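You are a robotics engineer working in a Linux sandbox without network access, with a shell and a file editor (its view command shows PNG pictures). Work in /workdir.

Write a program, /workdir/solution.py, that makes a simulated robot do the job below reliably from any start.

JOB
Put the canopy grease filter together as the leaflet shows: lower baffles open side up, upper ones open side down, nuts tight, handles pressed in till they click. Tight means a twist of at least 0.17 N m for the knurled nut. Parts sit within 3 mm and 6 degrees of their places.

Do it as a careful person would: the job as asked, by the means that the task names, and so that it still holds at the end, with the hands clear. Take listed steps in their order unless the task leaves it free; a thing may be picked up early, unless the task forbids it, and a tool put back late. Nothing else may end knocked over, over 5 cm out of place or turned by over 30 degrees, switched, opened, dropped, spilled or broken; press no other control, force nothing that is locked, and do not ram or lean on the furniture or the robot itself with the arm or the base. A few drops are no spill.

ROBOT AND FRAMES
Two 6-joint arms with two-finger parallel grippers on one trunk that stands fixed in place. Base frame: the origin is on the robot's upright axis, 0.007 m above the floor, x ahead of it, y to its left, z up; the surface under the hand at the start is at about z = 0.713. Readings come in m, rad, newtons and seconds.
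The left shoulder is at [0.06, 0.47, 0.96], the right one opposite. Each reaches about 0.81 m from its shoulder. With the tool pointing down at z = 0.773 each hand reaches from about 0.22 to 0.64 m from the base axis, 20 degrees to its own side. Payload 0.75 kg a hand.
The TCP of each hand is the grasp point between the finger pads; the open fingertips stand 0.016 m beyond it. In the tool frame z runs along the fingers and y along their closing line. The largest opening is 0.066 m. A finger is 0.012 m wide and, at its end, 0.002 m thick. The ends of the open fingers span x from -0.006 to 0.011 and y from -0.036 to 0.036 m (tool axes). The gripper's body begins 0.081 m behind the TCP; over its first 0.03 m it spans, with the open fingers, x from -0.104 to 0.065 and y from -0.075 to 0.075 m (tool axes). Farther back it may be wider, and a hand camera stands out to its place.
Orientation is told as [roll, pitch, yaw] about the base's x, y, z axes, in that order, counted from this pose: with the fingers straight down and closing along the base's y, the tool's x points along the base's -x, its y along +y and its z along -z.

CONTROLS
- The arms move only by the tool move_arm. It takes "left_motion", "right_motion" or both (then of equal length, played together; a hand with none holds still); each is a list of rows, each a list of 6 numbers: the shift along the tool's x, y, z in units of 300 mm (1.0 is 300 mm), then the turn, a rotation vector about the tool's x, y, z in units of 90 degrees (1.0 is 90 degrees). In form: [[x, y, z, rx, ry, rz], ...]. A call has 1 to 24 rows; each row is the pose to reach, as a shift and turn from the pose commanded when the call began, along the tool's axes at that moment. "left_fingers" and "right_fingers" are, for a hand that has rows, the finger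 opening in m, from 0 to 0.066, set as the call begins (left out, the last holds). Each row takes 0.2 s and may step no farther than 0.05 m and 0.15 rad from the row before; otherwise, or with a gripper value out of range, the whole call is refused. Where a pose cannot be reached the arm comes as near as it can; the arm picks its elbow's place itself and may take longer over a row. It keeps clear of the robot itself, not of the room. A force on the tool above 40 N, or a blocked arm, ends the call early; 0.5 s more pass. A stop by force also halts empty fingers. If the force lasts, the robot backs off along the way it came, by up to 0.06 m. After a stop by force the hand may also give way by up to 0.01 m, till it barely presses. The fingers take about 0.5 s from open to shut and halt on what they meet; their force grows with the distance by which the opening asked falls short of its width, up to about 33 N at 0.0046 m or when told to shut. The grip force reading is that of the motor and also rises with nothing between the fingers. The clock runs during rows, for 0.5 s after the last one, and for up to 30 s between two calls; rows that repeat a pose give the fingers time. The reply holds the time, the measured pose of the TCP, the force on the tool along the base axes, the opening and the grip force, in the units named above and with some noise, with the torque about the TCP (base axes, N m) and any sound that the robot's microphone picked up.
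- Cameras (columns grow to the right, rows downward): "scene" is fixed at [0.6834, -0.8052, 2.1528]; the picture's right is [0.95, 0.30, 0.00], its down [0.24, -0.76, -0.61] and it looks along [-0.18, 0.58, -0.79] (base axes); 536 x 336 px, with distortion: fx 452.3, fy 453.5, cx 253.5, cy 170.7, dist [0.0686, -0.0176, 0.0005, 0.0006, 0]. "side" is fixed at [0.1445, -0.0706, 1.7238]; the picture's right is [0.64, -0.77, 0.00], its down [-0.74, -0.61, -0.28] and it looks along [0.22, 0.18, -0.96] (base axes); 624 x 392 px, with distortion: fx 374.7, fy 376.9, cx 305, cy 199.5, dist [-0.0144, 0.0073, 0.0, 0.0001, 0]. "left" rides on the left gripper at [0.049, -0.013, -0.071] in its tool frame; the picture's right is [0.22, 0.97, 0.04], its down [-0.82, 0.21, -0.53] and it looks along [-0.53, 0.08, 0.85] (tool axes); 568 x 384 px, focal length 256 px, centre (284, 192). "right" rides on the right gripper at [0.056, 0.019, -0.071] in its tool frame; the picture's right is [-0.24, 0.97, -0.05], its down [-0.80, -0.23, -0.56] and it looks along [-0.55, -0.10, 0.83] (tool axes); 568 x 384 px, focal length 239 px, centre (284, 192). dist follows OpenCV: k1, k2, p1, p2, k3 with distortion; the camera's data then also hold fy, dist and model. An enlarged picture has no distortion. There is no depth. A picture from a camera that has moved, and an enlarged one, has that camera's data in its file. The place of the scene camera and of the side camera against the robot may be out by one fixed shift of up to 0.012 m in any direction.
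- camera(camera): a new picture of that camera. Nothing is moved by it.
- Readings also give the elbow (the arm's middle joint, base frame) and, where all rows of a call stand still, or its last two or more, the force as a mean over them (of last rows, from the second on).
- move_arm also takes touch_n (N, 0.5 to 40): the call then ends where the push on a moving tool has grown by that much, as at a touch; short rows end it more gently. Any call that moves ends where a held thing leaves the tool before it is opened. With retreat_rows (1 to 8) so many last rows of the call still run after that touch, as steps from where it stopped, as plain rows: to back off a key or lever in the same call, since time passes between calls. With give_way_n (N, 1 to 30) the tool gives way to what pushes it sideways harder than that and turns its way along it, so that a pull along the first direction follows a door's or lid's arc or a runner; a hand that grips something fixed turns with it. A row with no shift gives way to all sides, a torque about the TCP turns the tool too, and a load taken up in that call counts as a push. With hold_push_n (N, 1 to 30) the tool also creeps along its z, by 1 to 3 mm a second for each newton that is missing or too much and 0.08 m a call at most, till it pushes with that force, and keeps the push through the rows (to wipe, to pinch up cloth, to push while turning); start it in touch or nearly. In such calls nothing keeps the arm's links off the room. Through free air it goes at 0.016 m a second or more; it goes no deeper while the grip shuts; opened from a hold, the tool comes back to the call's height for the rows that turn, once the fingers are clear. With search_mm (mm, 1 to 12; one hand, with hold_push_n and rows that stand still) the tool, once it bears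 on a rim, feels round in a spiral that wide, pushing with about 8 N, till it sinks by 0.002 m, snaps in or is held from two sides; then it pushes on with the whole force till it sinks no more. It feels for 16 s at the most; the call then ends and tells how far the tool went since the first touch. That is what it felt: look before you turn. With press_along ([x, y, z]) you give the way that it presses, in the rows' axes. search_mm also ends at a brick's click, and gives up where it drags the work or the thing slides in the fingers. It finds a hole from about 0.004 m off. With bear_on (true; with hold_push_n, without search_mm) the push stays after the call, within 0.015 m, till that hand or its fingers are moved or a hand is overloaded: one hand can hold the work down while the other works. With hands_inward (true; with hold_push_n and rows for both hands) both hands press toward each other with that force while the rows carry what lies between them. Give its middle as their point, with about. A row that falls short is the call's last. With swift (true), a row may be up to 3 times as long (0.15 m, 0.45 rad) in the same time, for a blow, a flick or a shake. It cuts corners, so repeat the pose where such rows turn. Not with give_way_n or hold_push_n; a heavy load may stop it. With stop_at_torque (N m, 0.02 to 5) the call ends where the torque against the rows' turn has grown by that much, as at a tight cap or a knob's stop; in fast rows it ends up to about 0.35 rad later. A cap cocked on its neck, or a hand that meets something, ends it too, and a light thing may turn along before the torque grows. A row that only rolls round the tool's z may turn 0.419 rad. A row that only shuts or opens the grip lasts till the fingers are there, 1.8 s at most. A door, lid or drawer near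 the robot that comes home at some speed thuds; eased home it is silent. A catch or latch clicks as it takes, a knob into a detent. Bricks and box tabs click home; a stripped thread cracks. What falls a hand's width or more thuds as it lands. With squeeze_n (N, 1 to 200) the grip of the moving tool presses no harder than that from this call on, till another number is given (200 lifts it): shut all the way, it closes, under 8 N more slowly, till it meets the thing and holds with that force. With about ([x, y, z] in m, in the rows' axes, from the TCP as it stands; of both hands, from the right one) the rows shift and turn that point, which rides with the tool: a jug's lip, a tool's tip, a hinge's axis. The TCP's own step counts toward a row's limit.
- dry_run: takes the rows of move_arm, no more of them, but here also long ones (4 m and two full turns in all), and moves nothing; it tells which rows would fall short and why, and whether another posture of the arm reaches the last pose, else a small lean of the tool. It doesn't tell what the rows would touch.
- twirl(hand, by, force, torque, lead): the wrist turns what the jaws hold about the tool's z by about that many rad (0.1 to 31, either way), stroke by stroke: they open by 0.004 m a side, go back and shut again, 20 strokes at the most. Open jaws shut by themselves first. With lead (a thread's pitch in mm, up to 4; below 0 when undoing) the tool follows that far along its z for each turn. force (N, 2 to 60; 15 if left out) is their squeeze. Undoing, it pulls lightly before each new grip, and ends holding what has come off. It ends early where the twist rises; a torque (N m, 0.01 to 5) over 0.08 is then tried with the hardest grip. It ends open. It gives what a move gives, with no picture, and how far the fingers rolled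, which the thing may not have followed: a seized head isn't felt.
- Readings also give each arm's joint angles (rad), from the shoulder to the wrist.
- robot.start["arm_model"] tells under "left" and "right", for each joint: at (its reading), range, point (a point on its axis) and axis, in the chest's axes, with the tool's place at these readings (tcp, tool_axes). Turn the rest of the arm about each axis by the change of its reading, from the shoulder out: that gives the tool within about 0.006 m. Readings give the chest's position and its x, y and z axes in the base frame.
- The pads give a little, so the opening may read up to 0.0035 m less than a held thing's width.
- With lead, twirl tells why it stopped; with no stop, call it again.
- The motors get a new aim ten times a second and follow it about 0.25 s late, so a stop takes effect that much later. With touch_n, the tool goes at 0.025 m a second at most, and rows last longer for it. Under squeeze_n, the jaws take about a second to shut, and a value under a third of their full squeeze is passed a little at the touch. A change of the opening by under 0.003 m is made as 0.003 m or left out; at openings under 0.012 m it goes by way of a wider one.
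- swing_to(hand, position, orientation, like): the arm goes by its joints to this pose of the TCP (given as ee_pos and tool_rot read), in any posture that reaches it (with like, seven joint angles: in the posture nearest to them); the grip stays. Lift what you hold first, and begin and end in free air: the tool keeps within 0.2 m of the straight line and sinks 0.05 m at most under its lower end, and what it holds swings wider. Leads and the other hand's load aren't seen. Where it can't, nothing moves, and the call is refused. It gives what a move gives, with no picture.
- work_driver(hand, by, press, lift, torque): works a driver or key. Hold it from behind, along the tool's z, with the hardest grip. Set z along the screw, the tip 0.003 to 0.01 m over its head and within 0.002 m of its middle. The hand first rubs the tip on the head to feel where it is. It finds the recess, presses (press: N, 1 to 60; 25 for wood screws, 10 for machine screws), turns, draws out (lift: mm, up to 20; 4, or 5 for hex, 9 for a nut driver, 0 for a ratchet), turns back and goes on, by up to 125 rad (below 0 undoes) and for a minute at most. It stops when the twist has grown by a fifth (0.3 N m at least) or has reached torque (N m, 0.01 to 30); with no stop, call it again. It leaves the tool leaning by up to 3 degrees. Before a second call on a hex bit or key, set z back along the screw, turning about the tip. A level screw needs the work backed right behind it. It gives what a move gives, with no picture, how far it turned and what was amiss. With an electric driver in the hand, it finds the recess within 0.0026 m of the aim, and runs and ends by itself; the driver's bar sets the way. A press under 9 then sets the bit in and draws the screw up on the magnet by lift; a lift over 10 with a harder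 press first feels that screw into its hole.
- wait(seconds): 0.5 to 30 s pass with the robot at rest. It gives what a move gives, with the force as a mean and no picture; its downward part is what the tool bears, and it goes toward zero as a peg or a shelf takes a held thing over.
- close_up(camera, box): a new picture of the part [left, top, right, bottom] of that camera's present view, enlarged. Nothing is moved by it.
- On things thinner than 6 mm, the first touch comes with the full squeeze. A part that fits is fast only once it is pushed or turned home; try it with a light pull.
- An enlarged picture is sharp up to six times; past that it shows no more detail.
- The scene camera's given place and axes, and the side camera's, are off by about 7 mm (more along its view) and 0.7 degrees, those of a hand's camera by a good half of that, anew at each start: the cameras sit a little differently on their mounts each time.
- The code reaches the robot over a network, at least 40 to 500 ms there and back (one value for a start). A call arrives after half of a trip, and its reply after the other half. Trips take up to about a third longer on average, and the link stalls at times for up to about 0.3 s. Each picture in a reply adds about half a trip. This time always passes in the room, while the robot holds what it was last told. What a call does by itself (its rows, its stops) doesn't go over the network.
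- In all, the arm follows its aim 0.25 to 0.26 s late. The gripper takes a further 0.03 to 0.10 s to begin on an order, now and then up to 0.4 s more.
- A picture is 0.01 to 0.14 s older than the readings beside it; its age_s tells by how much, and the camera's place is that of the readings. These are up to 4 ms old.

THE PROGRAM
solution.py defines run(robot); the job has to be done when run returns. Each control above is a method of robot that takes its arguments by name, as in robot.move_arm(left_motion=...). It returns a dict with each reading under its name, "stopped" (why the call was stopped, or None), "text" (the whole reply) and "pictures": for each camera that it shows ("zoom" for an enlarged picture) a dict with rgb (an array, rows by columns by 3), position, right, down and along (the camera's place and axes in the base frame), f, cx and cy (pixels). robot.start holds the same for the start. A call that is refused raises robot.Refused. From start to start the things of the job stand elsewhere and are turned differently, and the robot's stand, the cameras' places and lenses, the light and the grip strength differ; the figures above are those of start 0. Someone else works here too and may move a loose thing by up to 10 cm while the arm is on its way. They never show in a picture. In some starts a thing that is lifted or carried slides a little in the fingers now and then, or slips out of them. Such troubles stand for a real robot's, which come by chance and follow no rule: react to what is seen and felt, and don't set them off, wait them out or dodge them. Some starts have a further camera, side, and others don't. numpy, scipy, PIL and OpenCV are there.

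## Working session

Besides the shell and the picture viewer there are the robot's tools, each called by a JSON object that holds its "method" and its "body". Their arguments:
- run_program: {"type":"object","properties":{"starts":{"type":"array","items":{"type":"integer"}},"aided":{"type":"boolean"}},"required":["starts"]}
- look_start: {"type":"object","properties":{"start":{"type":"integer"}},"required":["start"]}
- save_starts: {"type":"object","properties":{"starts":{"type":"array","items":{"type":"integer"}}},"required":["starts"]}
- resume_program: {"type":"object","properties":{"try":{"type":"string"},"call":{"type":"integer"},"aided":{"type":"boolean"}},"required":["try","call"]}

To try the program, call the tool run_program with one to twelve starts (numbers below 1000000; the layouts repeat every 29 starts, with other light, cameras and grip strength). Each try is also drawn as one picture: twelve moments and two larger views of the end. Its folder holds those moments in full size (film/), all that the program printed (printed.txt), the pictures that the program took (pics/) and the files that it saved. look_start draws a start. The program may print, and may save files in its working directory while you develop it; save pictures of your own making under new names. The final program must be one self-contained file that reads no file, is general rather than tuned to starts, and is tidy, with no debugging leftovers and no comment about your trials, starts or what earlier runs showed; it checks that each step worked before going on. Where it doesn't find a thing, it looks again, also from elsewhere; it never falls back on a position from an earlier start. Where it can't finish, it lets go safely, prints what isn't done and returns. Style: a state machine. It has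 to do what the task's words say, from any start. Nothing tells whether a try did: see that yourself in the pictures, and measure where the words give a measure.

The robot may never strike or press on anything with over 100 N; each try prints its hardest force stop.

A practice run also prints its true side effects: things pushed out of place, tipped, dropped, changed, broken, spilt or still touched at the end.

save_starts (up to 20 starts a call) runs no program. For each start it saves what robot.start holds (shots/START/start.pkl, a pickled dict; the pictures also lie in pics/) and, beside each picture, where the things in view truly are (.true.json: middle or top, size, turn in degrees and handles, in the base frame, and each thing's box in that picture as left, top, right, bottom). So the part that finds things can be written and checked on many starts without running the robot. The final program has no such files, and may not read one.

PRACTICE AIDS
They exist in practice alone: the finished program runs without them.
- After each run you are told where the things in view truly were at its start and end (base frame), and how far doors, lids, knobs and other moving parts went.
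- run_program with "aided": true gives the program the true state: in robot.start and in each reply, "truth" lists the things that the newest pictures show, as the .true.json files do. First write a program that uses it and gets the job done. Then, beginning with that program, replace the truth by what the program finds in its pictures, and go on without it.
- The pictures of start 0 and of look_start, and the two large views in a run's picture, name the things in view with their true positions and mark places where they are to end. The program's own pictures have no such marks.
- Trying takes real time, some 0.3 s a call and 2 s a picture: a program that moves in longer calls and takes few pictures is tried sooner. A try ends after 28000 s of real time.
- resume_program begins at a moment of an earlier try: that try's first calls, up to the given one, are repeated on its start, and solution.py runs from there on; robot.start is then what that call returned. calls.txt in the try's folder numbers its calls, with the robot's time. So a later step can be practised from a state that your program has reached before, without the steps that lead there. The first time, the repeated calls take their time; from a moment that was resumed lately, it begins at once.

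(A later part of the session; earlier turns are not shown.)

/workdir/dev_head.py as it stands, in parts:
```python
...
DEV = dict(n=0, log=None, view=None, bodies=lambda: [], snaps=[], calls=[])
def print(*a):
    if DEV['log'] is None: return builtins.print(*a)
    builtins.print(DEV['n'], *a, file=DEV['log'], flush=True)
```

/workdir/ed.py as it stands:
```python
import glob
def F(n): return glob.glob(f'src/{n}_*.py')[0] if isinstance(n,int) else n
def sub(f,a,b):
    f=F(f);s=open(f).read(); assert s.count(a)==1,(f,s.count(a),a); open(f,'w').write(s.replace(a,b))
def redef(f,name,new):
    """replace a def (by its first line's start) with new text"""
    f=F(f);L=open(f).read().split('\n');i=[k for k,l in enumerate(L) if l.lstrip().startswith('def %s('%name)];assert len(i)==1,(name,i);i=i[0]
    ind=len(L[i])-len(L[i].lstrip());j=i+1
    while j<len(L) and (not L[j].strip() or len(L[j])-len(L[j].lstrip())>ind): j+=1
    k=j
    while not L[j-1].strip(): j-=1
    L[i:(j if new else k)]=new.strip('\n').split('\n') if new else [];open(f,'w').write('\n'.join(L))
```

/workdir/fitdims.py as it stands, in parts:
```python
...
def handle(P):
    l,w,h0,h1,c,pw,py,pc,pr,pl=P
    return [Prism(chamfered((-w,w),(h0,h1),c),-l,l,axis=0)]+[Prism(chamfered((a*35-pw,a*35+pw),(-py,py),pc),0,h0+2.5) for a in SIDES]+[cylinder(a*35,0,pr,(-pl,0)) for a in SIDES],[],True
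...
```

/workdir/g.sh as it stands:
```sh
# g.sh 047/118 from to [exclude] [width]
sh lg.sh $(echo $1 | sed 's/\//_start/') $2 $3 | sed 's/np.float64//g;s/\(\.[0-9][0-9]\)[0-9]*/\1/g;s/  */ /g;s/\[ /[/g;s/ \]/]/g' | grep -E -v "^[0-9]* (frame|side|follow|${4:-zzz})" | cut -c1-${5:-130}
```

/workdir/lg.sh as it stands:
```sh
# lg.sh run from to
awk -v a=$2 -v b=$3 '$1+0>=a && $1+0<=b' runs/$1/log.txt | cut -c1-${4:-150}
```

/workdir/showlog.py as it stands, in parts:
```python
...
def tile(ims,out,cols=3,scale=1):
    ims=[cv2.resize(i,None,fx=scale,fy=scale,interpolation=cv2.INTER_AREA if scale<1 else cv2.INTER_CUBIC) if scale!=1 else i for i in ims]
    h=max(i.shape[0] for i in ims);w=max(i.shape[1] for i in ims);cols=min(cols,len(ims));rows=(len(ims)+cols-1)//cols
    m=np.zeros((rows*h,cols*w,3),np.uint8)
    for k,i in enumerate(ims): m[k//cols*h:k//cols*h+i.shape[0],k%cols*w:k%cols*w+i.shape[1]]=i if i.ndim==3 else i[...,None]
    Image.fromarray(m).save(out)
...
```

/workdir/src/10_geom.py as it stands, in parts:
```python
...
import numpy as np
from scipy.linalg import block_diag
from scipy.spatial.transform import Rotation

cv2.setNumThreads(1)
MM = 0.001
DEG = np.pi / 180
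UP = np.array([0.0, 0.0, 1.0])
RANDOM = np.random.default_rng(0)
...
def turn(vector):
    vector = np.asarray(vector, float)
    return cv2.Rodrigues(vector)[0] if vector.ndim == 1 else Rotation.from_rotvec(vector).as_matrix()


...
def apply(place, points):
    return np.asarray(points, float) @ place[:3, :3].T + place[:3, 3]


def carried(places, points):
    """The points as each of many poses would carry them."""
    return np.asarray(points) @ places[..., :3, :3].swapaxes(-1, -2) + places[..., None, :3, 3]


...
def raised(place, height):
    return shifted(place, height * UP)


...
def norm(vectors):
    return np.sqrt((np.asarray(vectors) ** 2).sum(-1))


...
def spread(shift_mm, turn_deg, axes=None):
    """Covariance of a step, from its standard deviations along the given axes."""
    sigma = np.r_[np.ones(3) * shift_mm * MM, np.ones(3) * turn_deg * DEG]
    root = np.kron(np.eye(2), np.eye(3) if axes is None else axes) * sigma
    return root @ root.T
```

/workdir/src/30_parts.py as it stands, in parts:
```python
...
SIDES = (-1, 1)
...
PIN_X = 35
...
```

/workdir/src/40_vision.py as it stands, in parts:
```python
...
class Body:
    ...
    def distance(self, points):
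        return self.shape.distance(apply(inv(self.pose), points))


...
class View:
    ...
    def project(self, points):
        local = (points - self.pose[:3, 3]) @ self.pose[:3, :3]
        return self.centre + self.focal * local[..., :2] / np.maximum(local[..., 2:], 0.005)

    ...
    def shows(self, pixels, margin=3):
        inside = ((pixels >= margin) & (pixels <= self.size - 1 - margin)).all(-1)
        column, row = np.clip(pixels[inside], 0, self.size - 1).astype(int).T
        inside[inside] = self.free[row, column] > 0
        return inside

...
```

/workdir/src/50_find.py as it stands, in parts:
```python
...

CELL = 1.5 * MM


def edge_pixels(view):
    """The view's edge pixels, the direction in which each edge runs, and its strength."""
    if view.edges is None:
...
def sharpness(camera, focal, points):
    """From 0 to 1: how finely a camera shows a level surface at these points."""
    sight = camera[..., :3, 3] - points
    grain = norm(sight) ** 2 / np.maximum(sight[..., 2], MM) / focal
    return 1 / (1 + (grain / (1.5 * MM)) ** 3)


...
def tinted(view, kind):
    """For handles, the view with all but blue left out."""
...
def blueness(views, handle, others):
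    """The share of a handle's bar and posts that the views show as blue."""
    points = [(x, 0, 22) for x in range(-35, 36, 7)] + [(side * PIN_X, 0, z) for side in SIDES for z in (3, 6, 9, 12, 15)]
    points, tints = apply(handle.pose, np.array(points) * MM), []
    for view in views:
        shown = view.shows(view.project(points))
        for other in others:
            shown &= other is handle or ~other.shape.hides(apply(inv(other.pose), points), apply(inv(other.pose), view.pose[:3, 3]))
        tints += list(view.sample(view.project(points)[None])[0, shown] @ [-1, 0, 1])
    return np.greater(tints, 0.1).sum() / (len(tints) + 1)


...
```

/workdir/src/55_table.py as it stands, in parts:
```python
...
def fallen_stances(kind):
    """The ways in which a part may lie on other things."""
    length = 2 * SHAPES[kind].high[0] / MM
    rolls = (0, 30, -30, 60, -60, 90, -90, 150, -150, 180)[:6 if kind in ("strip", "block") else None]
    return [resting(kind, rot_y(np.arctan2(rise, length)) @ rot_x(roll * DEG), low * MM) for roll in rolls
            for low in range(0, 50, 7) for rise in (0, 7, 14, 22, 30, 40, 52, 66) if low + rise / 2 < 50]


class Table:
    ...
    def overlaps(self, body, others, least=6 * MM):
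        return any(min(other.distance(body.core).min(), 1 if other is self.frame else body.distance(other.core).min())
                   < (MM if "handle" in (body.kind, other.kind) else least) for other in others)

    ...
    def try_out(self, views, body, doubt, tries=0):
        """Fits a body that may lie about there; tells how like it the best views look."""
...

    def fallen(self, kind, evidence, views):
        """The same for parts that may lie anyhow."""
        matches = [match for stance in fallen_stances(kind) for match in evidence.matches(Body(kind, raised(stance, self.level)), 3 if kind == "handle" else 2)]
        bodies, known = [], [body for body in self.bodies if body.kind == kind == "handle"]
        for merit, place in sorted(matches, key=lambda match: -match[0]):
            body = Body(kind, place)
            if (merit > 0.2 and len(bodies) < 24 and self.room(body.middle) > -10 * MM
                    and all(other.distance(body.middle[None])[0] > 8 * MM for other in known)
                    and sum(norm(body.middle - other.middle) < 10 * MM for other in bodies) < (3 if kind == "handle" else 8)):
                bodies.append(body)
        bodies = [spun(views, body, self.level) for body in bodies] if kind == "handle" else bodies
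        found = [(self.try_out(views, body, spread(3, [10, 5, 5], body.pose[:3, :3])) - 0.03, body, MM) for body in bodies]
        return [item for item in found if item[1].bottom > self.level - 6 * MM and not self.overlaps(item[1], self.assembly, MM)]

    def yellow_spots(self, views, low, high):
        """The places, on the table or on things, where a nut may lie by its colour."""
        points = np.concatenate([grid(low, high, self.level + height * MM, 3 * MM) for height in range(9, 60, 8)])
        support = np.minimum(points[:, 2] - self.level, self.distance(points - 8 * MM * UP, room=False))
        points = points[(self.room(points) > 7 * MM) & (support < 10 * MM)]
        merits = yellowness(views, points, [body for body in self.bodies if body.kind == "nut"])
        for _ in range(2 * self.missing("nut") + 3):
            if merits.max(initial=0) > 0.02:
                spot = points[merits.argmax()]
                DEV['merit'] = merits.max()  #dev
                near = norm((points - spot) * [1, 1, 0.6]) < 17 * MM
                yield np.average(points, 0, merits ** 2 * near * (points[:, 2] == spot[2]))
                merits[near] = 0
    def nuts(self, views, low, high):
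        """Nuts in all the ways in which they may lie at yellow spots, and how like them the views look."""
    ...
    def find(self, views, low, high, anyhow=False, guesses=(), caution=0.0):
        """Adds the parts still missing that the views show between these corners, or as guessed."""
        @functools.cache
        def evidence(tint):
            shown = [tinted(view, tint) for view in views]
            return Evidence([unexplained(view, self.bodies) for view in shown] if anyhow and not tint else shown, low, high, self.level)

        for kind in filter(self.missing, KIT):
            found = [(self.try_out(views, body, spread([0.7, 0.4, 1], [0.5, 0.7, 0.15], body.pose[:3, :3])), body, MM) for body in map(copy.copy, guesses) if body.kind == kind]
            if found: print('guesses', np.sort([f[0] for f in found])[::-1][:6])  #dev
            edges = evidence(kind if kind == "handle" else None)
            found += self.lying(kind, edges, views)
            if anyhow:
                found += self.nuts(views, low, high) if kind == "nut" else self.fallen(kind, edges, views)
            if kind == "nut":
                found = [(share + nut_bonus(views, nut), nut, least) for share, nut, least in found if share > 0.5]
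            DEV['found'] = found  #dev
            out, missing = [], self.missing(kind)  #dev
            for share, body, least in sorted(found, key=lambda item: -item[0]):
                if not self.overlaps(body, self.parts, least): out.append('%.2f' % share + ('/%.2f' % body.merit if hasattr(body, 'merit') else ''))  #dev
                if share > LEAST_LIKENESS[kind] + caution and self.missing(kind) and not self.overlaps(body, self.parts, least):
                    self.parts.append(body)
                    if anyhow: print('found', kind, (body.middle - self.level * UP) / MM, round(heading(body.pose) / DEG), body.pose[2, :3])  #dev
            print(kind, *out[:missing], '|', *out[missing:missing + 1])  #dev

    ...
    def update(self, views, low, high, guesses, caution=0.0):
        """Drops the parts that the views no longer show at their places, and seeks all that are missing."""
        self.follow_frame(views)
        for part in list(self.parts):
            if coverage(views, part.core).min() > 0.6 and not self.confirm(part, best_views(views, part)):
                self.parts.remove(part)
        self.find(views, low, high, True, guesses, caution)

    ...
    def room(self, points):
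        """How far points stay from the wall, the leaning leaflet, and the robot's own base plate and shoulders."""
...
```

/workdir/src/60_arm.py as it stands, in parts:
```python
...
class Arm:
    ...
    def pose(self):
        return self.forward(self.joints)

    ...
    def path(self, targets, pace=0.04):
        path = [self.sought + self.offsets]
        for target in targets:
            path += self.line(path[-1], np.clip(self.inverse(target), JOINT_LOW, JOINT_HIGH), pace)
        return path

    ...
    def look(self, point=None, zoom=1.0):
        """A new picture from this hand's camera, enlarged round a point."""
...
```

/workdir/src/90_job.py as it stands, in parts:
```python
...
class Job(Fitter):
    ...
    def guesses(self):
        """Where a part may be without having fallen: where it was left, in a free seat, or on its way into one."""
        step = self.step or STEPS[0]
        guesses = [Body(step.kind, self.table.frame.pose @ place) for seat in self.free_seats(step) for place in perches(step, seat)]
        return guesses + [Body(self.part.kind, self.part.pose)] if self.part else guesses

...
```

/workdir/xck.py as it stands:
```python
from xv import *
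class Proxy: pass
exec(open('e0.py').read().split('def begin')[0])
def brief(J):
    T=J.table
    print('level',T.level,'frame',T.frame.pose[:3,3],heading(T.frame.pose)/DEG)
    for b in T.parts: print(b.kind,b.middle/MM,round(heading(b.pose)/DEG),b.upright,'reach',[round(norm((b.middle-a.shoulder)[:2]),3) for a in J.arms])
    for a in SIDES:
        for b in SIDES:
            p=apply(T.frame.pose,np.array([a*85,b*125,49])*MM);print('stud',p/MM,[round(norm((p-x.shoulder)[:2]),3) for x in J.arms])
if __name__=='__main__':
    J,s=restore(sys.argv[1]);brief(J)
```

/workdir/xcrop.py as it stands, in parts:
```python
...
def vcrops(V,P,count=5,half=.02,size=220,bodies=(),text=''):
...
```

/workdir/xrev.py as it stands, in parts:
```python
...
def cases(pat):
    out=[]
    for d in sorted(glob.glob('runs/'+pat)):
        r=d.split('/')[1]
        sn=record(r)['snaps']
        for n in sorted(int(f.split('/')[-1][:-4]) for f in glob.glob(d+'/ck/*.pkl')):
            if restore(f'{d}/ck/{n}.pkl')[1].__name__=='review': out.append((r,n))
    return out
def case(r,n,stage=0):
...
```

View /workdir/tmp/a.png

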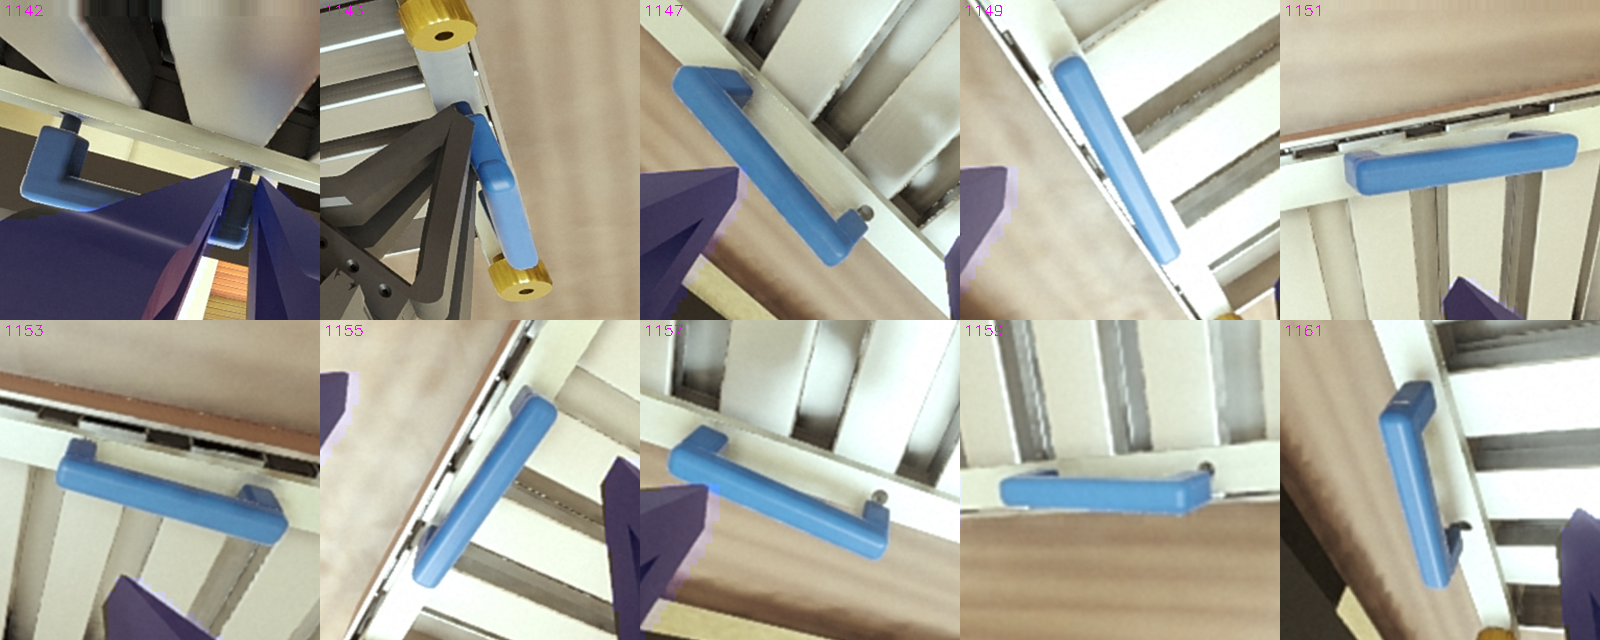

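```bash
cd /workdir && python - <<'E'
from ed import *
sub(50,'CELL = 1.5 * MM\n','''CELL = 1.5 * MM
SPINE = np.array([(x, 0, 22) for x in range(-35, 36, 7)] + [(side * PIN_X, 0, z) for side in SIDES for z in range(3, 16, 3)]) * MM
HALO = np.array([(x, y, z) for x in (-18, 18) for y, z in ((0, 6), (0, 36), (-14, 22), (14, 22))]
                + [(side * 50, 0, z) for side in SIDES for z in (8, 22)]) * MM
''')
sub(50,'''    points = [(x, 0, 22) for x in range(-35, 36, 7)] + [(side * PIN_X, 0, z) for side in SIDES for z in (3, 6, 9, 12, 15)]
    points, tints = apply(handle.pose, np.array(points) * MM), []
''','''    points, tints = apply(handle.pose, SPINE), []
''')
redef(50,'spun','''
def blue_share(views, points):
    """For each point, the share of the views that show blue there."""
    total, cover = np.zeros((2, len(points)))
    for view in views:
        pixels = view.project(points)
        shown = view.shows(pixels)
        column, row = np.round(pixels[shown]).astype(int).T
        weight = sharpness(view.pose, view.focal, points[shown])
        total[shown] += weight * (tinted(view, "handle").tone[row, column, 0] > 0.25)
        cover[shown] += weight
    return total / (cover + 0.7)


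def handles_in(volume, corner, cell, count):
    """The poses at which a handle best fills the blue cells of a volume."""
    def merit(places):
        cells = (carried(places, np.r_[SPINE, HALO]) - corner) / cell
        blue = map_coordinates(volume, np.moveaxis(cells, -1, 0), order=1)
        return blue[:, :len(SPINE)].mean(1) - 0.5 * blue[:, len(SPINE):].mean(1)

    seeds = corner + cell * np.argwhere(volume >= 0.6 * volume.max())
    places = pose(RANDOM.choice(seeds, 60000), Rotation.random(60000, RANDOM).as_matrix()) @ pose(-RANDOM.choice(SPINE, 60000))
    for scatter in (1, 0.7, 0.5, 0.3, 0):
        merits, best = merit(places), []
        order = np.argsort(-merits)[:5000]
        places, marks = places[order], carried(places[order], SPINE[[0, 11, 16, 10]])
        while len(best) < count and len(places):
            best.append(places[0])
            other = np.minimum(norm(marks - marks[0]).max(1), norm(marks - marks[0, ::-1]).max(1)) > 12 * MM
            places, marks = places[other], marks[other]
        steps = RANDOM.normal(size=(300, 6)) * scatter * [3 * MM, 3 * MM, 3 * MM, 0.25, 0.1, 0.1]
        places = np.r_[best, (np.array(best)[:, None] @ pose(steps[:, :3] + SPINE[5], turn(steps[:, 3:])) @ pose(-SPINE[5])).reshape(-1, 4, 4)]
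    return best
''')
sub(10,'from scipy.linalg import block_diag\n','from scipy.linalg import block_diag\nfrom scipy.ndimage import map_coordinates\n')
redef(55,'fallen','''
    def fallen(self, kind, evidence, views):
        """The same for parts that may lie anyhow."""
        matches = [match for stance in fallen_stances(kind) for match in evidence.matches(Body(kind, raised(stance, self.level)), 2)]
        bodies = []
        for merit, place in sorted(matches, key=lambda match: -match[0]):
            body = Body(kind, place)
            if (merit > 0.2 and len(bodies) < 24 and self.room(body.middle) > -10 * MM
                    and sum(norm(body.middle - other.middle) < 10 * MM for other in bodies) < 8):
                bodies.append(body)
        found = [(self.try_out(views, body, spread(3, [10, 5, 5], body.pose[:3, :3])) - 0.03, body, MM) for body in bodies]
        return [item for item in found if item[1].bottom > self.level - 6 * MM and not self.overlaps(item[1], self.assembly, MM)]

    def handles(self, views, low, high):
        """Handles that may lie anyhow where the views are blue, and how like them the views look."""
        if self.area is not None:
            low, high = np.clip([low, high], self.area.min(0) - 0.08, self.area.max(0) + 0.08)
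        cell, corner = 4 * MM, np.r_[low, self.level]
        points = corner + cell * np.moveaxis(np.indices((np.r_[high - low, 0.09] / cell + 1).astype(int)), 0, -1)
        volume = blue_share(views, points.reshape(-1, 3)).reshape(points.shape[:3]) ** 2
        volume[volume > 0.05] *= self.distance(points[volume > 0.05], room=False) > 2 * MM
        bodies = [Body("handle", place) for place in handles_in(volume * (self.room(points) > -5 * MM), corner, cell, 14)]
        found = [(self.try_out(views, body, spread(3, [10, 5, 5], body.pose[:3, :3])) - 0.03, body, MM) for body in bodies]
        return [item for item in found if item[1].bottom > self.level - 6 * MM
                and np.median(self.distance(apply(item[1].pose, SPINE), room=False)) > 3 * MM]
''')
sub(55,'''                found += self.nuts(views, low, high) if kind == "nut" else self.fallen(kind, edges, views)''','''                by_colour = {"nut": self.nuts, "handle": self.handles}.get(kind)
                found += by_colour(views, low, high) if by_colour else self.fallen(kind, edges, views)''')
E
cat > /tmp/hf.py <<'E'
import sys; sys.path.insert(0,'.')
from xrev import *
from xcrop import vcrops
DEV['log']=open('/dev/null','w')
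def top(T):
    F=sorted(DEV['found'],key=lambda f:-f[0]);out=[]
    for s,b,_ in F:
        if all(norm(b.middle-o.middle)>5*MM or b.pose[:3,2]@o.pose[:3,2]<.9 for _,o in out): out.append((s,b))
    return ' '.join('%.2f(%d,%d,%d;%d)'%(s,*(b.middle-T.level*UP)/MM,np.arccos(np.clip(b.pose[2,2],-1,1))/DEG) for s,b in out[:3]),F
ims=[]
for r,stage,k in (('054_start161',2,3),('054_start161',3,1),('054_start152',0,9),('047_start117',0,9),('047_start120',0,9),('054_start155',0,9),('054_start157',0,9)):
    for r,n in cases(r)[:k]:
        try: J,vs,lo,hi=case(r,n,stage)
        except IndexError: continue
        if J.part.kind!='handle': continue
        t=time.time();J.table.update(vs,lo,hi,J.guesses());s,F=top(J.table);builtins.print(r,n,s,'%.0f s'%(time.time()-t))
        if F and F[0][0]>.4: ims+=vcrops(vs,F[0][1].middle,2,.06,220,[F[0][1]],r[-3:])
tile(ims[:32],'tmp/a.png',8,1)
E
python /tmp/hf.py
```

```text
054_start161 917 0.78(471,178,27;83) 0.67(474,174,33;108) 0.64(481,176,37;144) 2 s
054_start161 1007 0.84(473,176,29;88) 0.55(477,174,34;119) 0.44(481,179,42;140) 2 s
054_start161 1090 0.79(473,176,28;87) 0.65(474,180,25;99) 0.59(481,179,38;123) 2 s
054_start161 917 0.82(473,176,30;91) 0.71(475,174,34;113) 0.63(475,179,27;58) 4 s
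054_start152 1151 0.76(291,186,57;5) 0.33(286,189,80;156) 0.31(294,189,80;160) 2 s
054_start152 1271 0.11(472,186,41;87) 0.01(484,179,20;3) 0.00(293,185,53;0) 2 s
047_start117 1167 0.88(242,216,5;89) 0.55(245,218,13;141) 0.39(253,225,15;166) 3 s
047_start117 1208 0.87(203,86,5;90) 0.63(202,86,9;117) 0.44(193,87,15;175) 2 s
047_start117 1252 0.57(204,86,5;86) 0.39(202,86,9;117) 0.30(198,86,15;148) 1 s
047_start117 1263 0.85(204,86,4;88) 0.63(202,86,11;122) 0.50(195,90,39;84) 2 s
047_start120 461 0.86(601,465,8;91) 0.64(603,464,13;118) 0.43(607,467,18;154) 1 s
047_start120 488 0.82(506,504,3;92) 0.51(508,507,10;132) 0.25(521,522,3;90) 1 s
047_start120 1073 0.46(211,97,5;87) 0.30(209,98,9;118) 0.26(211,99,14;89) 1 s
047_start120 1176 0.79(219,97,6;85) 0.49(218,99,13;119) 0.47(214,98,18;143) 2 s
047_start120 1195 0.84(219,98,6;89) 0.61(218,98,11;115) 0.43(212,100,16;157) 2 s
054_start155 1127 0.81(616,193,21;2) 0.62(621,193,22;26) 0.41(612,191,40;155) 2 s
054_start157 620 0.87(533,438,4;90) 0.44(532,444,14;152) 0.25(530,452,15;166) 2 s
054_start157 1145 0.88(352,427,4;91) 0.49(351,432,15;148) 0.30(352,428,12;7) 2 s
```

View /workdir/tmp/a.png

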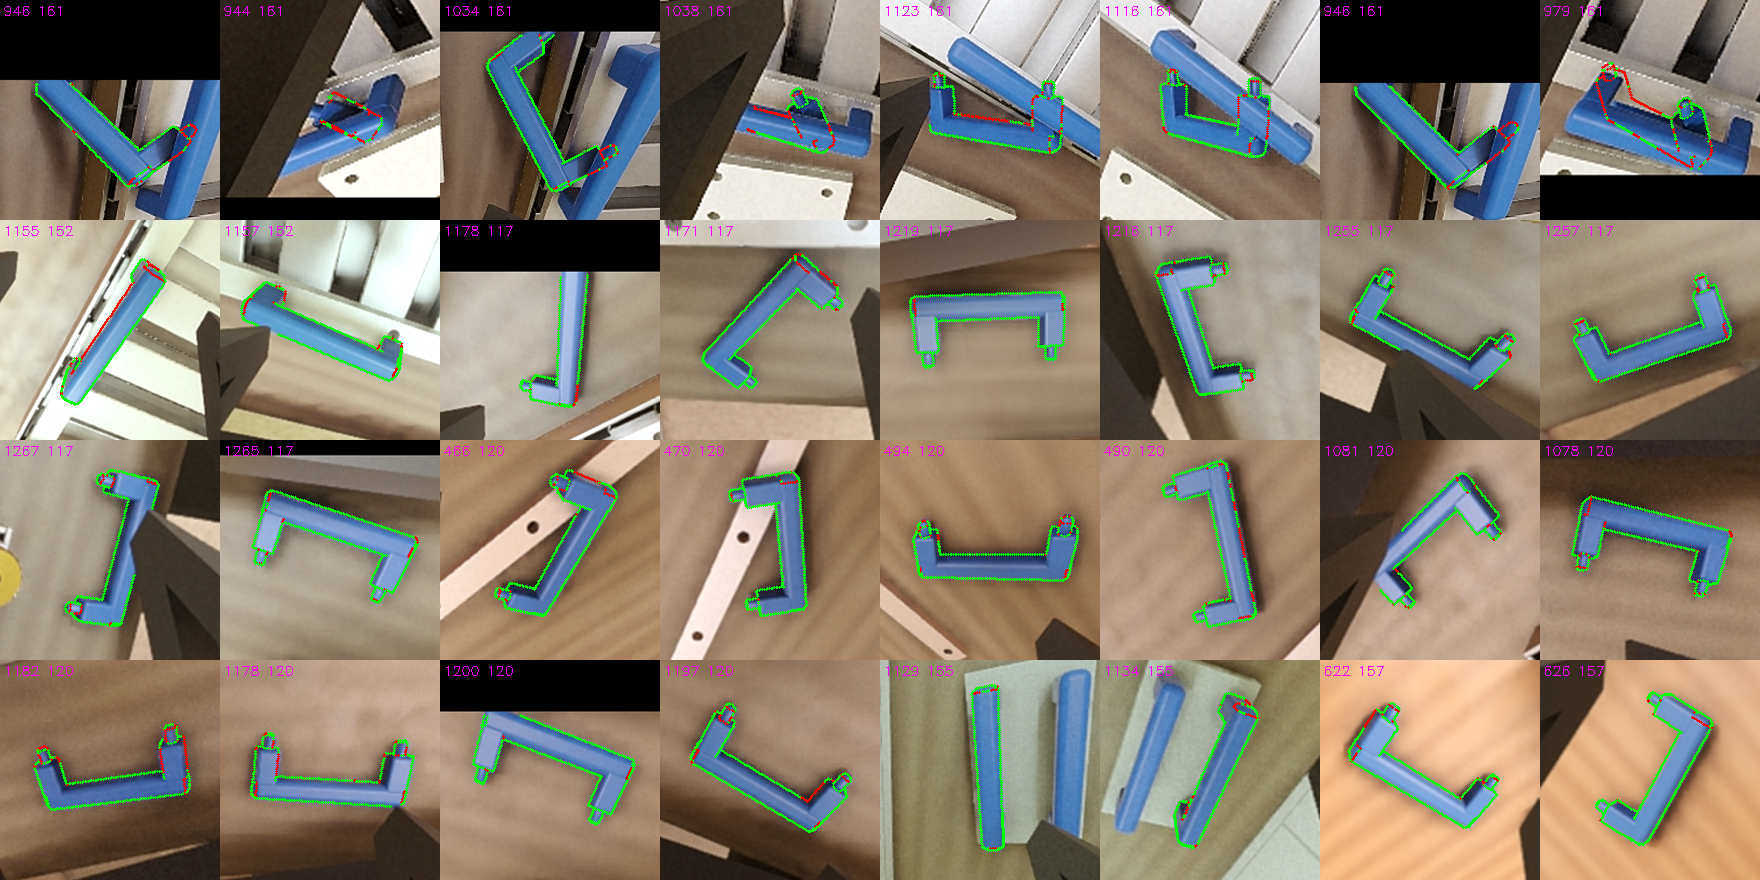

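```bash
cd /workdir && for a in 152:609 155:634 157:492 162:500; do n=${a#*:}; echo "-- $a"; sh g.sh 054/${a%:*} $((n-19)) $((n+14)) 'frame\|side\|load\|guess\|review' | cut -c1-150; done; echo; sh g.sh 054/163 335 376 'frame\|side\|guess\|review' | cut -c1-150
```

```text
-- 152:609
591 load [0.78 0.73] 0 [-0.02 -0.11 -0.12 0.03 -0.01 0.08]
595 lower [-0.65 6.39 -0.34 5.57 -10.57 -1.79] [2.32 0.32 14.48 0.21 0.33 15.53] 7.7
596 load [0.86 0.8] 0 [0.05 0.04 -0.1 -0.03 0.24 -0.06]
596 in [2.71 0.17 14.5 0.35 0.18 15.08]
597 lower [-0.65 6.39 -0.34 5.57 -10.57 -1.79] [-0.85 1.53 11.82 -1.27 1.55 8.26] -5.0
598 load [0.78 0.73] 0 [-0.08 -0.08 0.18 0.08 0.15 0.]
598 in [-0.5 1.62 11.75 -1. 1.64 8.09]
599 sink [0.69 0.3 5.32 -0.25 0.3 5.09] 16.6
609 perch [0. 0.19 0.1 0.11 0.09 0.15 0.12]
609 inspect strip 0.76 0 [0.82 -0.31 5.24 0.83 -0.31 5.34] -0.4
609 Setback: the strip does not lie in its seat
621 review 0.05 5
621 guesses [0.85 0.85 0.85 0.85 0.85 0.85]
621 found strip [314.46 170.32 44.38] 87 [-0. 0. 1.]
621 strip 0.85 | 0.52
621 == fetch clamp strips 3.53 left [0.31 0.17] [0. 0. 1.] [0. 0. -1.]
623 confirm strip 0.72 [0.09 -0.52 0.43 0.01 0.08 -0.09]
-- 155:634
616 load [0.85 0.81] 0 [-0.01 -0.03 -0.18 0.2 0.12 -0.01]
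620 lower [-2.06 2.8 0.76 4.19 -2.03 -5.53] [0.92 0.03 14.18 0.5 0.03 13.99] 4.6
621 load [0.89 0.85] 0 [-0.04 -0.03 -0.13 0.23 0.07 -0.03]
621 in [1.18 0.15 14.07 0.7 0.15 13.93]
622 lower [-2.06 2.8 0.76 4.19 -2.03 -5.53] [-0.09 0.43 12.2 -0.1 0.43 11.7] -3.1
623 load [0.9 0.85] 0 [-0.01 0.01 -0.08 0.18 0.04 -0.01]
623 in [0.05 0.34 12.01 0.19 0.34 11.48]
624 sink [1.09 0.35 4.1 0.2 0.35 4.48] 6.7
634 perch [0. 0.28 0.16 0.2 0.18 0.08 0.13]
634 inspect strip 0.84 0 [0.99 -0.36 5.45 0.4 -0.36 5.51] -0.4
634 Setback: the strip does not lie in its seat
647 review 0.05 5
647 guesses [0.9 0.9 0.89 0.89 0.89 0.89]
647 found strip [362.88 206.23 43.94] 80 [0. 0. 1.]
647 strip 0.90 | 0.43
647 == fetch clamp strips 3.66 left [0.36 0.21] [0. 0. 1.] [0. 0. -1.]
-- 157:492
473 load [0.82 0.77] 0 [-0.24 -0.01 -0.45 0.14 0.47 -0.02]
477 lower [0.66 1.83 6.13 -6.22 -6.71 2.71] [0.69 0.21 15.08 0.72 0.21 14.78] 0.8
478 load [0.75 0.69] 0 [0.21 -0.02 -0.13 0.04 0.3 -0.12]
478 in [0.36 -0.08 15.71 1.23 -0.08 14.05]
479 lower [0.66 1.83 6.13 -6.22 -6.71 2.71] [0.53 0.28 13.56 2.24 0.27 12.04] -4.1
480 load [0.83 0.77] 0 [0.1 0.01 -0.04 0.11 0.04 0.03]
480 in [0.23 0.44 13.31 2.01 0.43 11.95]
481 sink [0.92 -1.58 6.31 1.84 -1.59 4.9] 2.8
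492 perch [0. 0.19 0.09 0.07 0.11 0.02 0.07]
492 inspect strip 0.76 0 [0.95 -0.61 5.31 0.57 -0.61 5.33] -0.8
492 Setback: the strip does not lie in its seat
502 review 0.05 5
502 guesses [0.86 0.85 0.85 0.85 0.85 0.84]
502 found strip [513.16 214.9 43.89] 86 [0. -0. 1.]
502 strip 0.86 | 0.42
502 == fetch clamp strips 3.69 left [0.51 0.21] [0. 0. 1.] [0. 0. -1.]
504 confirm strip 0.85 [-0.08 -0.24 0.41 -0.05 0.19 0.]
506 holes [505, 506]
-- 162:500
481 load [0.86 0.84] 0 [0.57 -0.28 -0.94 0.42 0.29 0.15]
485 load [0.81 0.77] 0 [0.03 0.04 -0.52 0.26 -0.03 0.04]
489 lower [-0.72 12.46 -0.21 3.41 0.65 -3.51] [-1.09 2.32 12.55 -1.6 2.35 8.54] 1.1
490 load [0.81 0.75] 0 [0.04 0.02 -0.09 0.17 -0.17 0.01]
490 in [-0.93 2.15 11.43 -1.59 2.16 9.25]
491 sink [0.01 0.66 1.47 -0.62 0.66 0.27] 3.3
500 perch [0. 0.05 -0.03 0.01 -0.11 -0.16 -0.15]
500 inspect strip 0.78 0 [0.39 -0.08 0.02 0.03 -0.03 5.29] 0.3
500 Setback: the strip does not lie in its seat
510 review 0.05 5
510 guesses [0.8 0.79 0.79 0.79 0.78 0.75]
510 found strip [271.38 195.58 39.67] 95 [-0. -0.01 1.]
510 strip 0.80 | 0.47

338 load [0.82 0.76] 0 [-0.01 -0. 0.02 0. 0.01 0.01]
342 lower [3.49 2.3 -2.78 -2.92 -2.44 4.19] [1. -1.06 33.96 -0.04 -1.06 34.62] 12.5
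343 load [0.83 0.77] 0 [0.02 0. 0.03 0.03 -0.04 0.01]
343 in [1.48 -1.5 33.72 0.47 -1.5 35.1]
344 lower [3.49 2.3 -2.78 -2.92 -2.44 4.19] [0.87 -1. 34.3 0.02 -1. 34.6] 6.1
345 load [0.82 0.76] 0 [0.04 0. 0.05 0.02 -0.1 0.02]
345 in [1.48 -1.46 34.04 0.49 -1.46 35.15]
346 lower [3.49 2.3 -2.78 -2.92 -2.44 4.19] [0.81 -0.94 34.7 0.01 -0.94 34.13] 7.8
347 load [0.83 0.77] 0 [0.05 0.01 0.16 0.05 -0.24 -0.]
347 in [1.46 -1.28 34.17 0.35 -1.28 35.2]
352 load [0.82 0.76] 0 [0.03 -0.03 0.02 -0.06 -0.15 -0.]
356 lower [0.25 1.94 -0.6 1.03 -4.77 -3.69] [1.49 -1.75 33.31 1.17 -1.74 35.53] 10.2
357 load [0.83 0.78] 0 [-0.11 0.03 -0.06 0.01 0.36 -0.03]
357 in [2.26 -2.01 33.59 1.49 -2. 34.8]
358 lower [0.25 1.94 -0.6 1.03 -4.77 -3.69] [0.9 -0.72 34.64 1.12 -0.72 34.03] 2.6
359 load [0.83 0.77] 0 [0.06 -0. 0.1 0.02 -0.14 -0.]
359 in [1.17 -1.2 34.05 1.22 -1.2 34.61]
360 lower [0.25 1.94 -0.6 1.03 -4.77 -3.69] [1.49 -0.77 34.77 1.31 -0.77 34.] 4.1
361 load [0.82 0.76] 0 [0.04 0. 0.06 -0. -0.16 0.04]
361 in [1.7 -1.21 34.07 1.62 -1.21 34.75]
366 load [0.82 0.76] 0 [0.01 -0.03 0.02 -0.05 -0.08 0.]
370 lower [1.67 -1.21 -1.31 -0.09 3.59 3.1] [0.92 -1.08 33. 0.9 -1.07 34.59] 10.0
371 load [0.83 0.77] 0 [-0.05 0.02 -0. 0.02 0.16 -0.03]
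371 in [1.49 -1.31 33.26 0.79 -1.31 34.52]
372 lower [1.67 -1.21 -1.31 -0.09 3.59 3.1] [1.18 -0.96 33.87 1.48 -0.96 33.85] 4.8
373 load [0.83 0.77] 0 [0.04 -0. 0.09 0.05 -0.13 -0.]
373 in [1.86 -1.29 33.85 1.65 -1.29 34.83]
374 lower [1.67 -1.21 -1.31 -0.09 3.59 3.1] [0.89 -1.05 33.72 2.47 -1.05 34.32] -0.5
375 load [0.83 0.76] 0 [0. 0.02 0.12 -0. 0.04 0.04]
375 in [1.6 -1.69 33.65 2.87 -1.68 34.74]
376 Setback: the comb does not go on
```

```bash
cd /workdir && cat > xth.py <<'E'
import glob,re,sys
for pat in sys.argv[1:]:
 for f in sorted(glob.glob(f'runs/{pat}*/log.txt')):
  out=[];cur=None
  for l in open(f):
    w=l.replace('[',' ').replace(']',' ').split()
    if '== ' in l:
      cur=None
      if 'fetch combs' in l or 'fetch clamp' in l: cur=[w[3][:2]+w[w.index('left' if 'left' in w else 'right')][0].upper()+':'];out.append(cur)
    if cur is None or len(w)<2: continue
    if w[1]=='in': cur.append('%.0f'%max(float(w[4]),float(w[7])))
    if w[1]=='sink':
      if cur[-1][0]=='s' : cur.pop()
      cur.append('s%.0f'%((float(w[4])+float(w[7]))/2))
    if w[1]=='inspect': cur.append('=%.0f'%max(float(w[7]),float(w[10])))
    if w[1]=='Setback:': cur.append('X')
  print(f[5:8],f[14:-8],' | '.join(' '.join(c) for c in out))
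E
python xth.py 051 054; sh g.sh 054/155 90 123 'frame\|side\|guess\|review' | cut -c1-150; for n in 478 537; do sh g.sh 054/155 $((n-16)) $((n+14)) 'frame\|side\|guess\|review' | cut -c1-150; done;  sh g.sh 054/164 330 362 'frame\|side\|guess\|review' | cut -c1-150
```

```text
051 145 coL: X | coL: 34 31 s12 =0 | coR: 32 30 s4 =0 | clL: 16 12 s3 =0 | clL: 18 18 17 12 s2 =0
051 146 coR: | coL: 36 29 s25 =0 | coR: | coL: X | coL: 36 36 31 s25 =0 | clL: 15 9 s1 =0 | clL: 14 13 s4 =0
051 148 coR: 34 34 30 s5 =-0 | coR: | coL: 30 s8 =0 | clL: 12 s2 =-0 | clL: 11 s5 =0
051 149 coR: 35 28 s9 =0 | coR: X | coR: | coR: | coL: 33 33 33 33 32 33 32 30 s6 =0 | clL: 13 s5 =0 | clL: 10 s2 =0
051 150 coR: | coL: 29 s5 =0 | coR: | coL: X | coL: 36 36 36 31 s6 =0 | clL: 17 17 11 s2 =0 | clL: 12 s5 =0
051 151 coR: 31 s9 =-0 | coR: | coL: 30 s5 =0 | clL: 13 s2 =0 | clL: 16 12 s5 =0
051 153 coR: X | coR: | coL: 30 s24 =0 | coR: | coL: 31 s6 =0 | clL: 11 s3 =0 | clL: 18 18 17 12 s2 =0
051 156 coL: 30 s8 =0 | coR: 29 s24 =0 | clL: 12 s4 =-0 | clL: 13 s5 =0
051 158 coR: | coL: 30 s6 =0 | coR: | coL: 29 s5 =0 | clL: X | clL: 13 s2 =0 | clL: 12 s1 =-0
051 159 coR: 30 s4 =0 | coR: | coL: X | coL: 34 26 s18 =0 | clL: 13 s4 =0 | clL: 15 11 s6 =0
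054 147 coR: | coL: 30 s4 =0 | coR: | coL: 32 30 s5 =0 | clL: 11 s2 =0 | clL: 12 s2 =0
054 152 coR: X | coR: 26 s6 =0 | coR: | coL: 34 30 s23 =0 | clL: 16 16 7 s1 =0 | clL: 15 12 s5 =5 X | clL: 11 s1 =0
054 154 coR: | coL: 31 s24 =0 | coR: | coL: 35 35 35 29 s6 =0 | clL: 18 19 19 19 19 20 12 s3 =0 | clL: 11 s4 =0
054 155 coR: | coL: 30 s4 =0 | coR: | coL: 30 s5 =0 | clL: 16 11 s3 =0 | clL: 14 12 s4 =6 X | clL: 12 s1 =0
054 157 coR: | coL: 31 s5 =0 | coR: | coL: 36 29 s6 =0 | clL: 16 13 s6 =5 X | clL: X | clL: 12 s4 =0 | clL: 14 13 s3 =0
054 160 coR: 31 s23 =-0 | coR: | coL: 29 s6 =0 | clL: 18 19 10 s7 =0 | clL: 14 14 13 s4 =0
054 161 coR: 34 33 33 35 33 36 28 s7 =0 | coR: | coL: 30 s12 =-0 | clL: 13 s2 =0 | clL: 12 s3 =0
054 162 coR: | coL: 31 s7 =0 | coR: | coL: 36 36 36 36 33 30 s7 =0 | clL: 12 s2 =0 | clL: 11 s1 =5 X =0
054 163 coR: | coL: 31 s7 =0 | coR: | coL: 34 35 35 35 35 35 35 35 35 35 35 X | coL: 30 s6 =0 | clL: 13 s1 =0 | clL: 11 s1 =0
054 164 coR: | coL: 33 31 s5 =0 | coR: 28 s23 =-0 | clL: 11 s6 =0 | clL: 13 s6 =0
91 confirm baffle 0.78 [0.81 -0.38 1.55 0.02 -0.02 -0.02]
98 take left baffle room 15.8 (1, array([0.67, 0.53])) (2, array([1.11, 2.12])) w 29.4 0.3 [-1.26 0.78 -1.13 0.19 0.22 0.02]
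100 load [0.79 0.74] 0.28 [-0.8 -0.06 0.89 -0.01 -0.23 0.31]
102 load [0.75 0.69] 0.25 [0.14 -0.02 0.04 0.01 -0.07 0.03]
105 lower (1, array([1.15, 1.61])) [4.98 -1.22 8.37 4.99 -2.31 5.85] 17.7
106 load [0.48 0.77] 0.29 [1.34 0.05 -0.16 0.35 -5.18 0.03]
106 in [3.35 -1.29 -0.3 3.93 -2.15 14.58]
108 load [0.75 0.7] 0.24 [-0.15 -0.02 0.07 -0.09 0.25 -0.]
110 lower (0, array([1.48, 0.59])) [5.09 -1.51 8.56 5.11 -2.07 5.75] 11.6
111 load [0.44 0.76] 0.28 [0.99 0.06 -0.19 0.1 -5.25 -0.14]
111 in [3.96 -2.18 -0.51 4.53 -2.31 14.24]
113 load [0.72 0.66] 0.19 [-0.17 -0.03 0.11 -0.12 0.26 -0.01]
115 lower (0, array([0.43, 0.63])) [5.96 -2.21 8.79 5.98 -3.41 6.16] 8.1
116 load [0.46 0.75] 0.28 [-0.37 0.06 -0.41 -3.07 -5.34 0.43]
116 in [6.12 -1.62 -0.59 6.76 -4.41 14.82]
118 load [0.74 0.68] 0.24 [-0.25 0.05 0.2 0.12 0.19 -0.03]
121 lower (0, array([1.29, 0.68])) [2.82 2.33 7.97 3.28 -10.96 7.37] 7.9
122 load [0.39 0.74] 0.27 [0.85 -0.13 -0.47 1.97 -3.84 -1.78]
122 in [2.08 -0.77 1.18 2.56 -7.29 13.13]
123 Setback: the baffle does not go in
463 load [0.66 0.79] 0.11 [4.57 -0.23 2.28 4.78 1.36 0.42]
465 load [0.79 0.79] 0.28 [-2.57 -0.2 1.06 -0.05 0.19 0.15]
469 lower (2, array([0.85, 0.36])) [-0.97 1.33 1.99 -0.97 0.26 1.94] 2.7
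470 load [0.82 0.74] 0.20 [-0.37 -0.01 -0.12 0.07 -0.31 0.13]
470 in [-1.46 1.33 2.98 -1.46 0.12 1.83]
478 perch [0. 0.08 -0.16 0.05 -0.15 -0.13 -0.17]
478 inspect baffle 0.71 0 [-2.16 -0.15 6.88 -2.27 0.01 0.15] 0.4
478 Setback: the baffle does not lie in its seat
491 review 0.05 5
491 guesses [0.83 0.83 0.81 0.62 0.62 0.58]
491 found baffle [439.14 169.13 31.58] -10 [-0.03 -0. -1.]
491 baffle 0.83 | 0.62
491 == fetch upper baffles 0.9 left [0.44 0.17] [0. 0. 10.3] [0. 0. 1.]
521 take left baffle room 15.8 (2, array([0.2 , 0.02])) (1, array([2.52, 1.06])) w 29.4 3.5 [2.42 0.7 1.08 -0.2 -0.32 -0.1]
523 load [0.74 0.8] 0.27 [3.8 0.24 1.07 4.73 2.66 1.28]
525 load [0.72 0.68] 0.25 [-0.01 -0.4 -0.58 0.28 -2.3 -0.23]
528 lower (1, array([1.17, 0.69])) [0.62 1.29 3.47 0.61 0.59 5.4] 8.5
529 load [0.74 0.75] 0.21 [0.16 -0.05 1.79 0.05 -0.7 0.03]
529 in [0.77 1.1 3.37 0.76 0.59 2.61]
537 perch [0. 0.17 -0.01 -0.05 -0.09 -0.08 -0.08]
537 inspect baffle 0.72 0 [-2.33 -0.18 6.86 -2.45 0.41 0.09] -0.3
537 Setback: the baffle does not lie in its seat
548 review 0.05 5
548 guesses [0.81 0.81 0.78 0.71 0.53 0.49]
548 found baffle [447.61 216.93 31.54] -9 [-0.04 -0.01 -1.]
548 baffle 0.81 | 0.47
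548 == fetch upper baffles 0.9 left [0.45 0.22] [0. 0. 10.3] [0. 0. 1.]
550 confirm baffle 0.62 [0.1 -0.04 -0.27 0.84 -0.11 0.26]
332 take left baffle room 15.8 (1, array([0.19, 2.43])) (0, array([2.01, 0.02])) w 29.6 3.4 [1.56 1.34 -0.05 -0.14 -0.29 0.04]
334 load [0.77 0.89] 0.29 [0.15 0.13 1.25 -3.66 -1.43 0.33]
336 load [0.9 0.84] 0.29 [-0.25 0.1 0.35 -0.12 -0.21 0.05]
339 lower (1, array([1.37, 0.8])) [-3.59 0.93 1.92 -3.58 2.04 3.38] 4.7
340 load [0.85 0.78] 0.27 [0.04 0.07 0.21 -0.03 0.04 0.03]
340 in [-3.47 1.04 1.52 -3.46 2.28 2.98]
348 perch [0. 0.18 0.17 -0.05 -0.04 -0.07 -0.08]
348 inspect baffle 0.76 0 [-2.98 0.72 0.16 -2.86 0.85 6.96] -0.4
348 Setback: the baffle does not lie in its seat
359 review 0.05 5
359 confirm nut 0.87 [1.47 0.42 0.06 0.02 0. -0.01]
359 guesses [0.83 0.81 0.78 0.59 0.58 0.58]
359 found baffle [374.97 167.38 31.53] 1 [-0.04 -0.01 -1.]
359 baffle 0.83 | 0.59
359 == fetch upper baffles 0.9 left [0.37 0.17] [0. 0. 10.3] [0. 0. 1.]
362 confirm baffle 0.81 [1. -0.19 -0.35 -0.15 -0.09 0.03]
```

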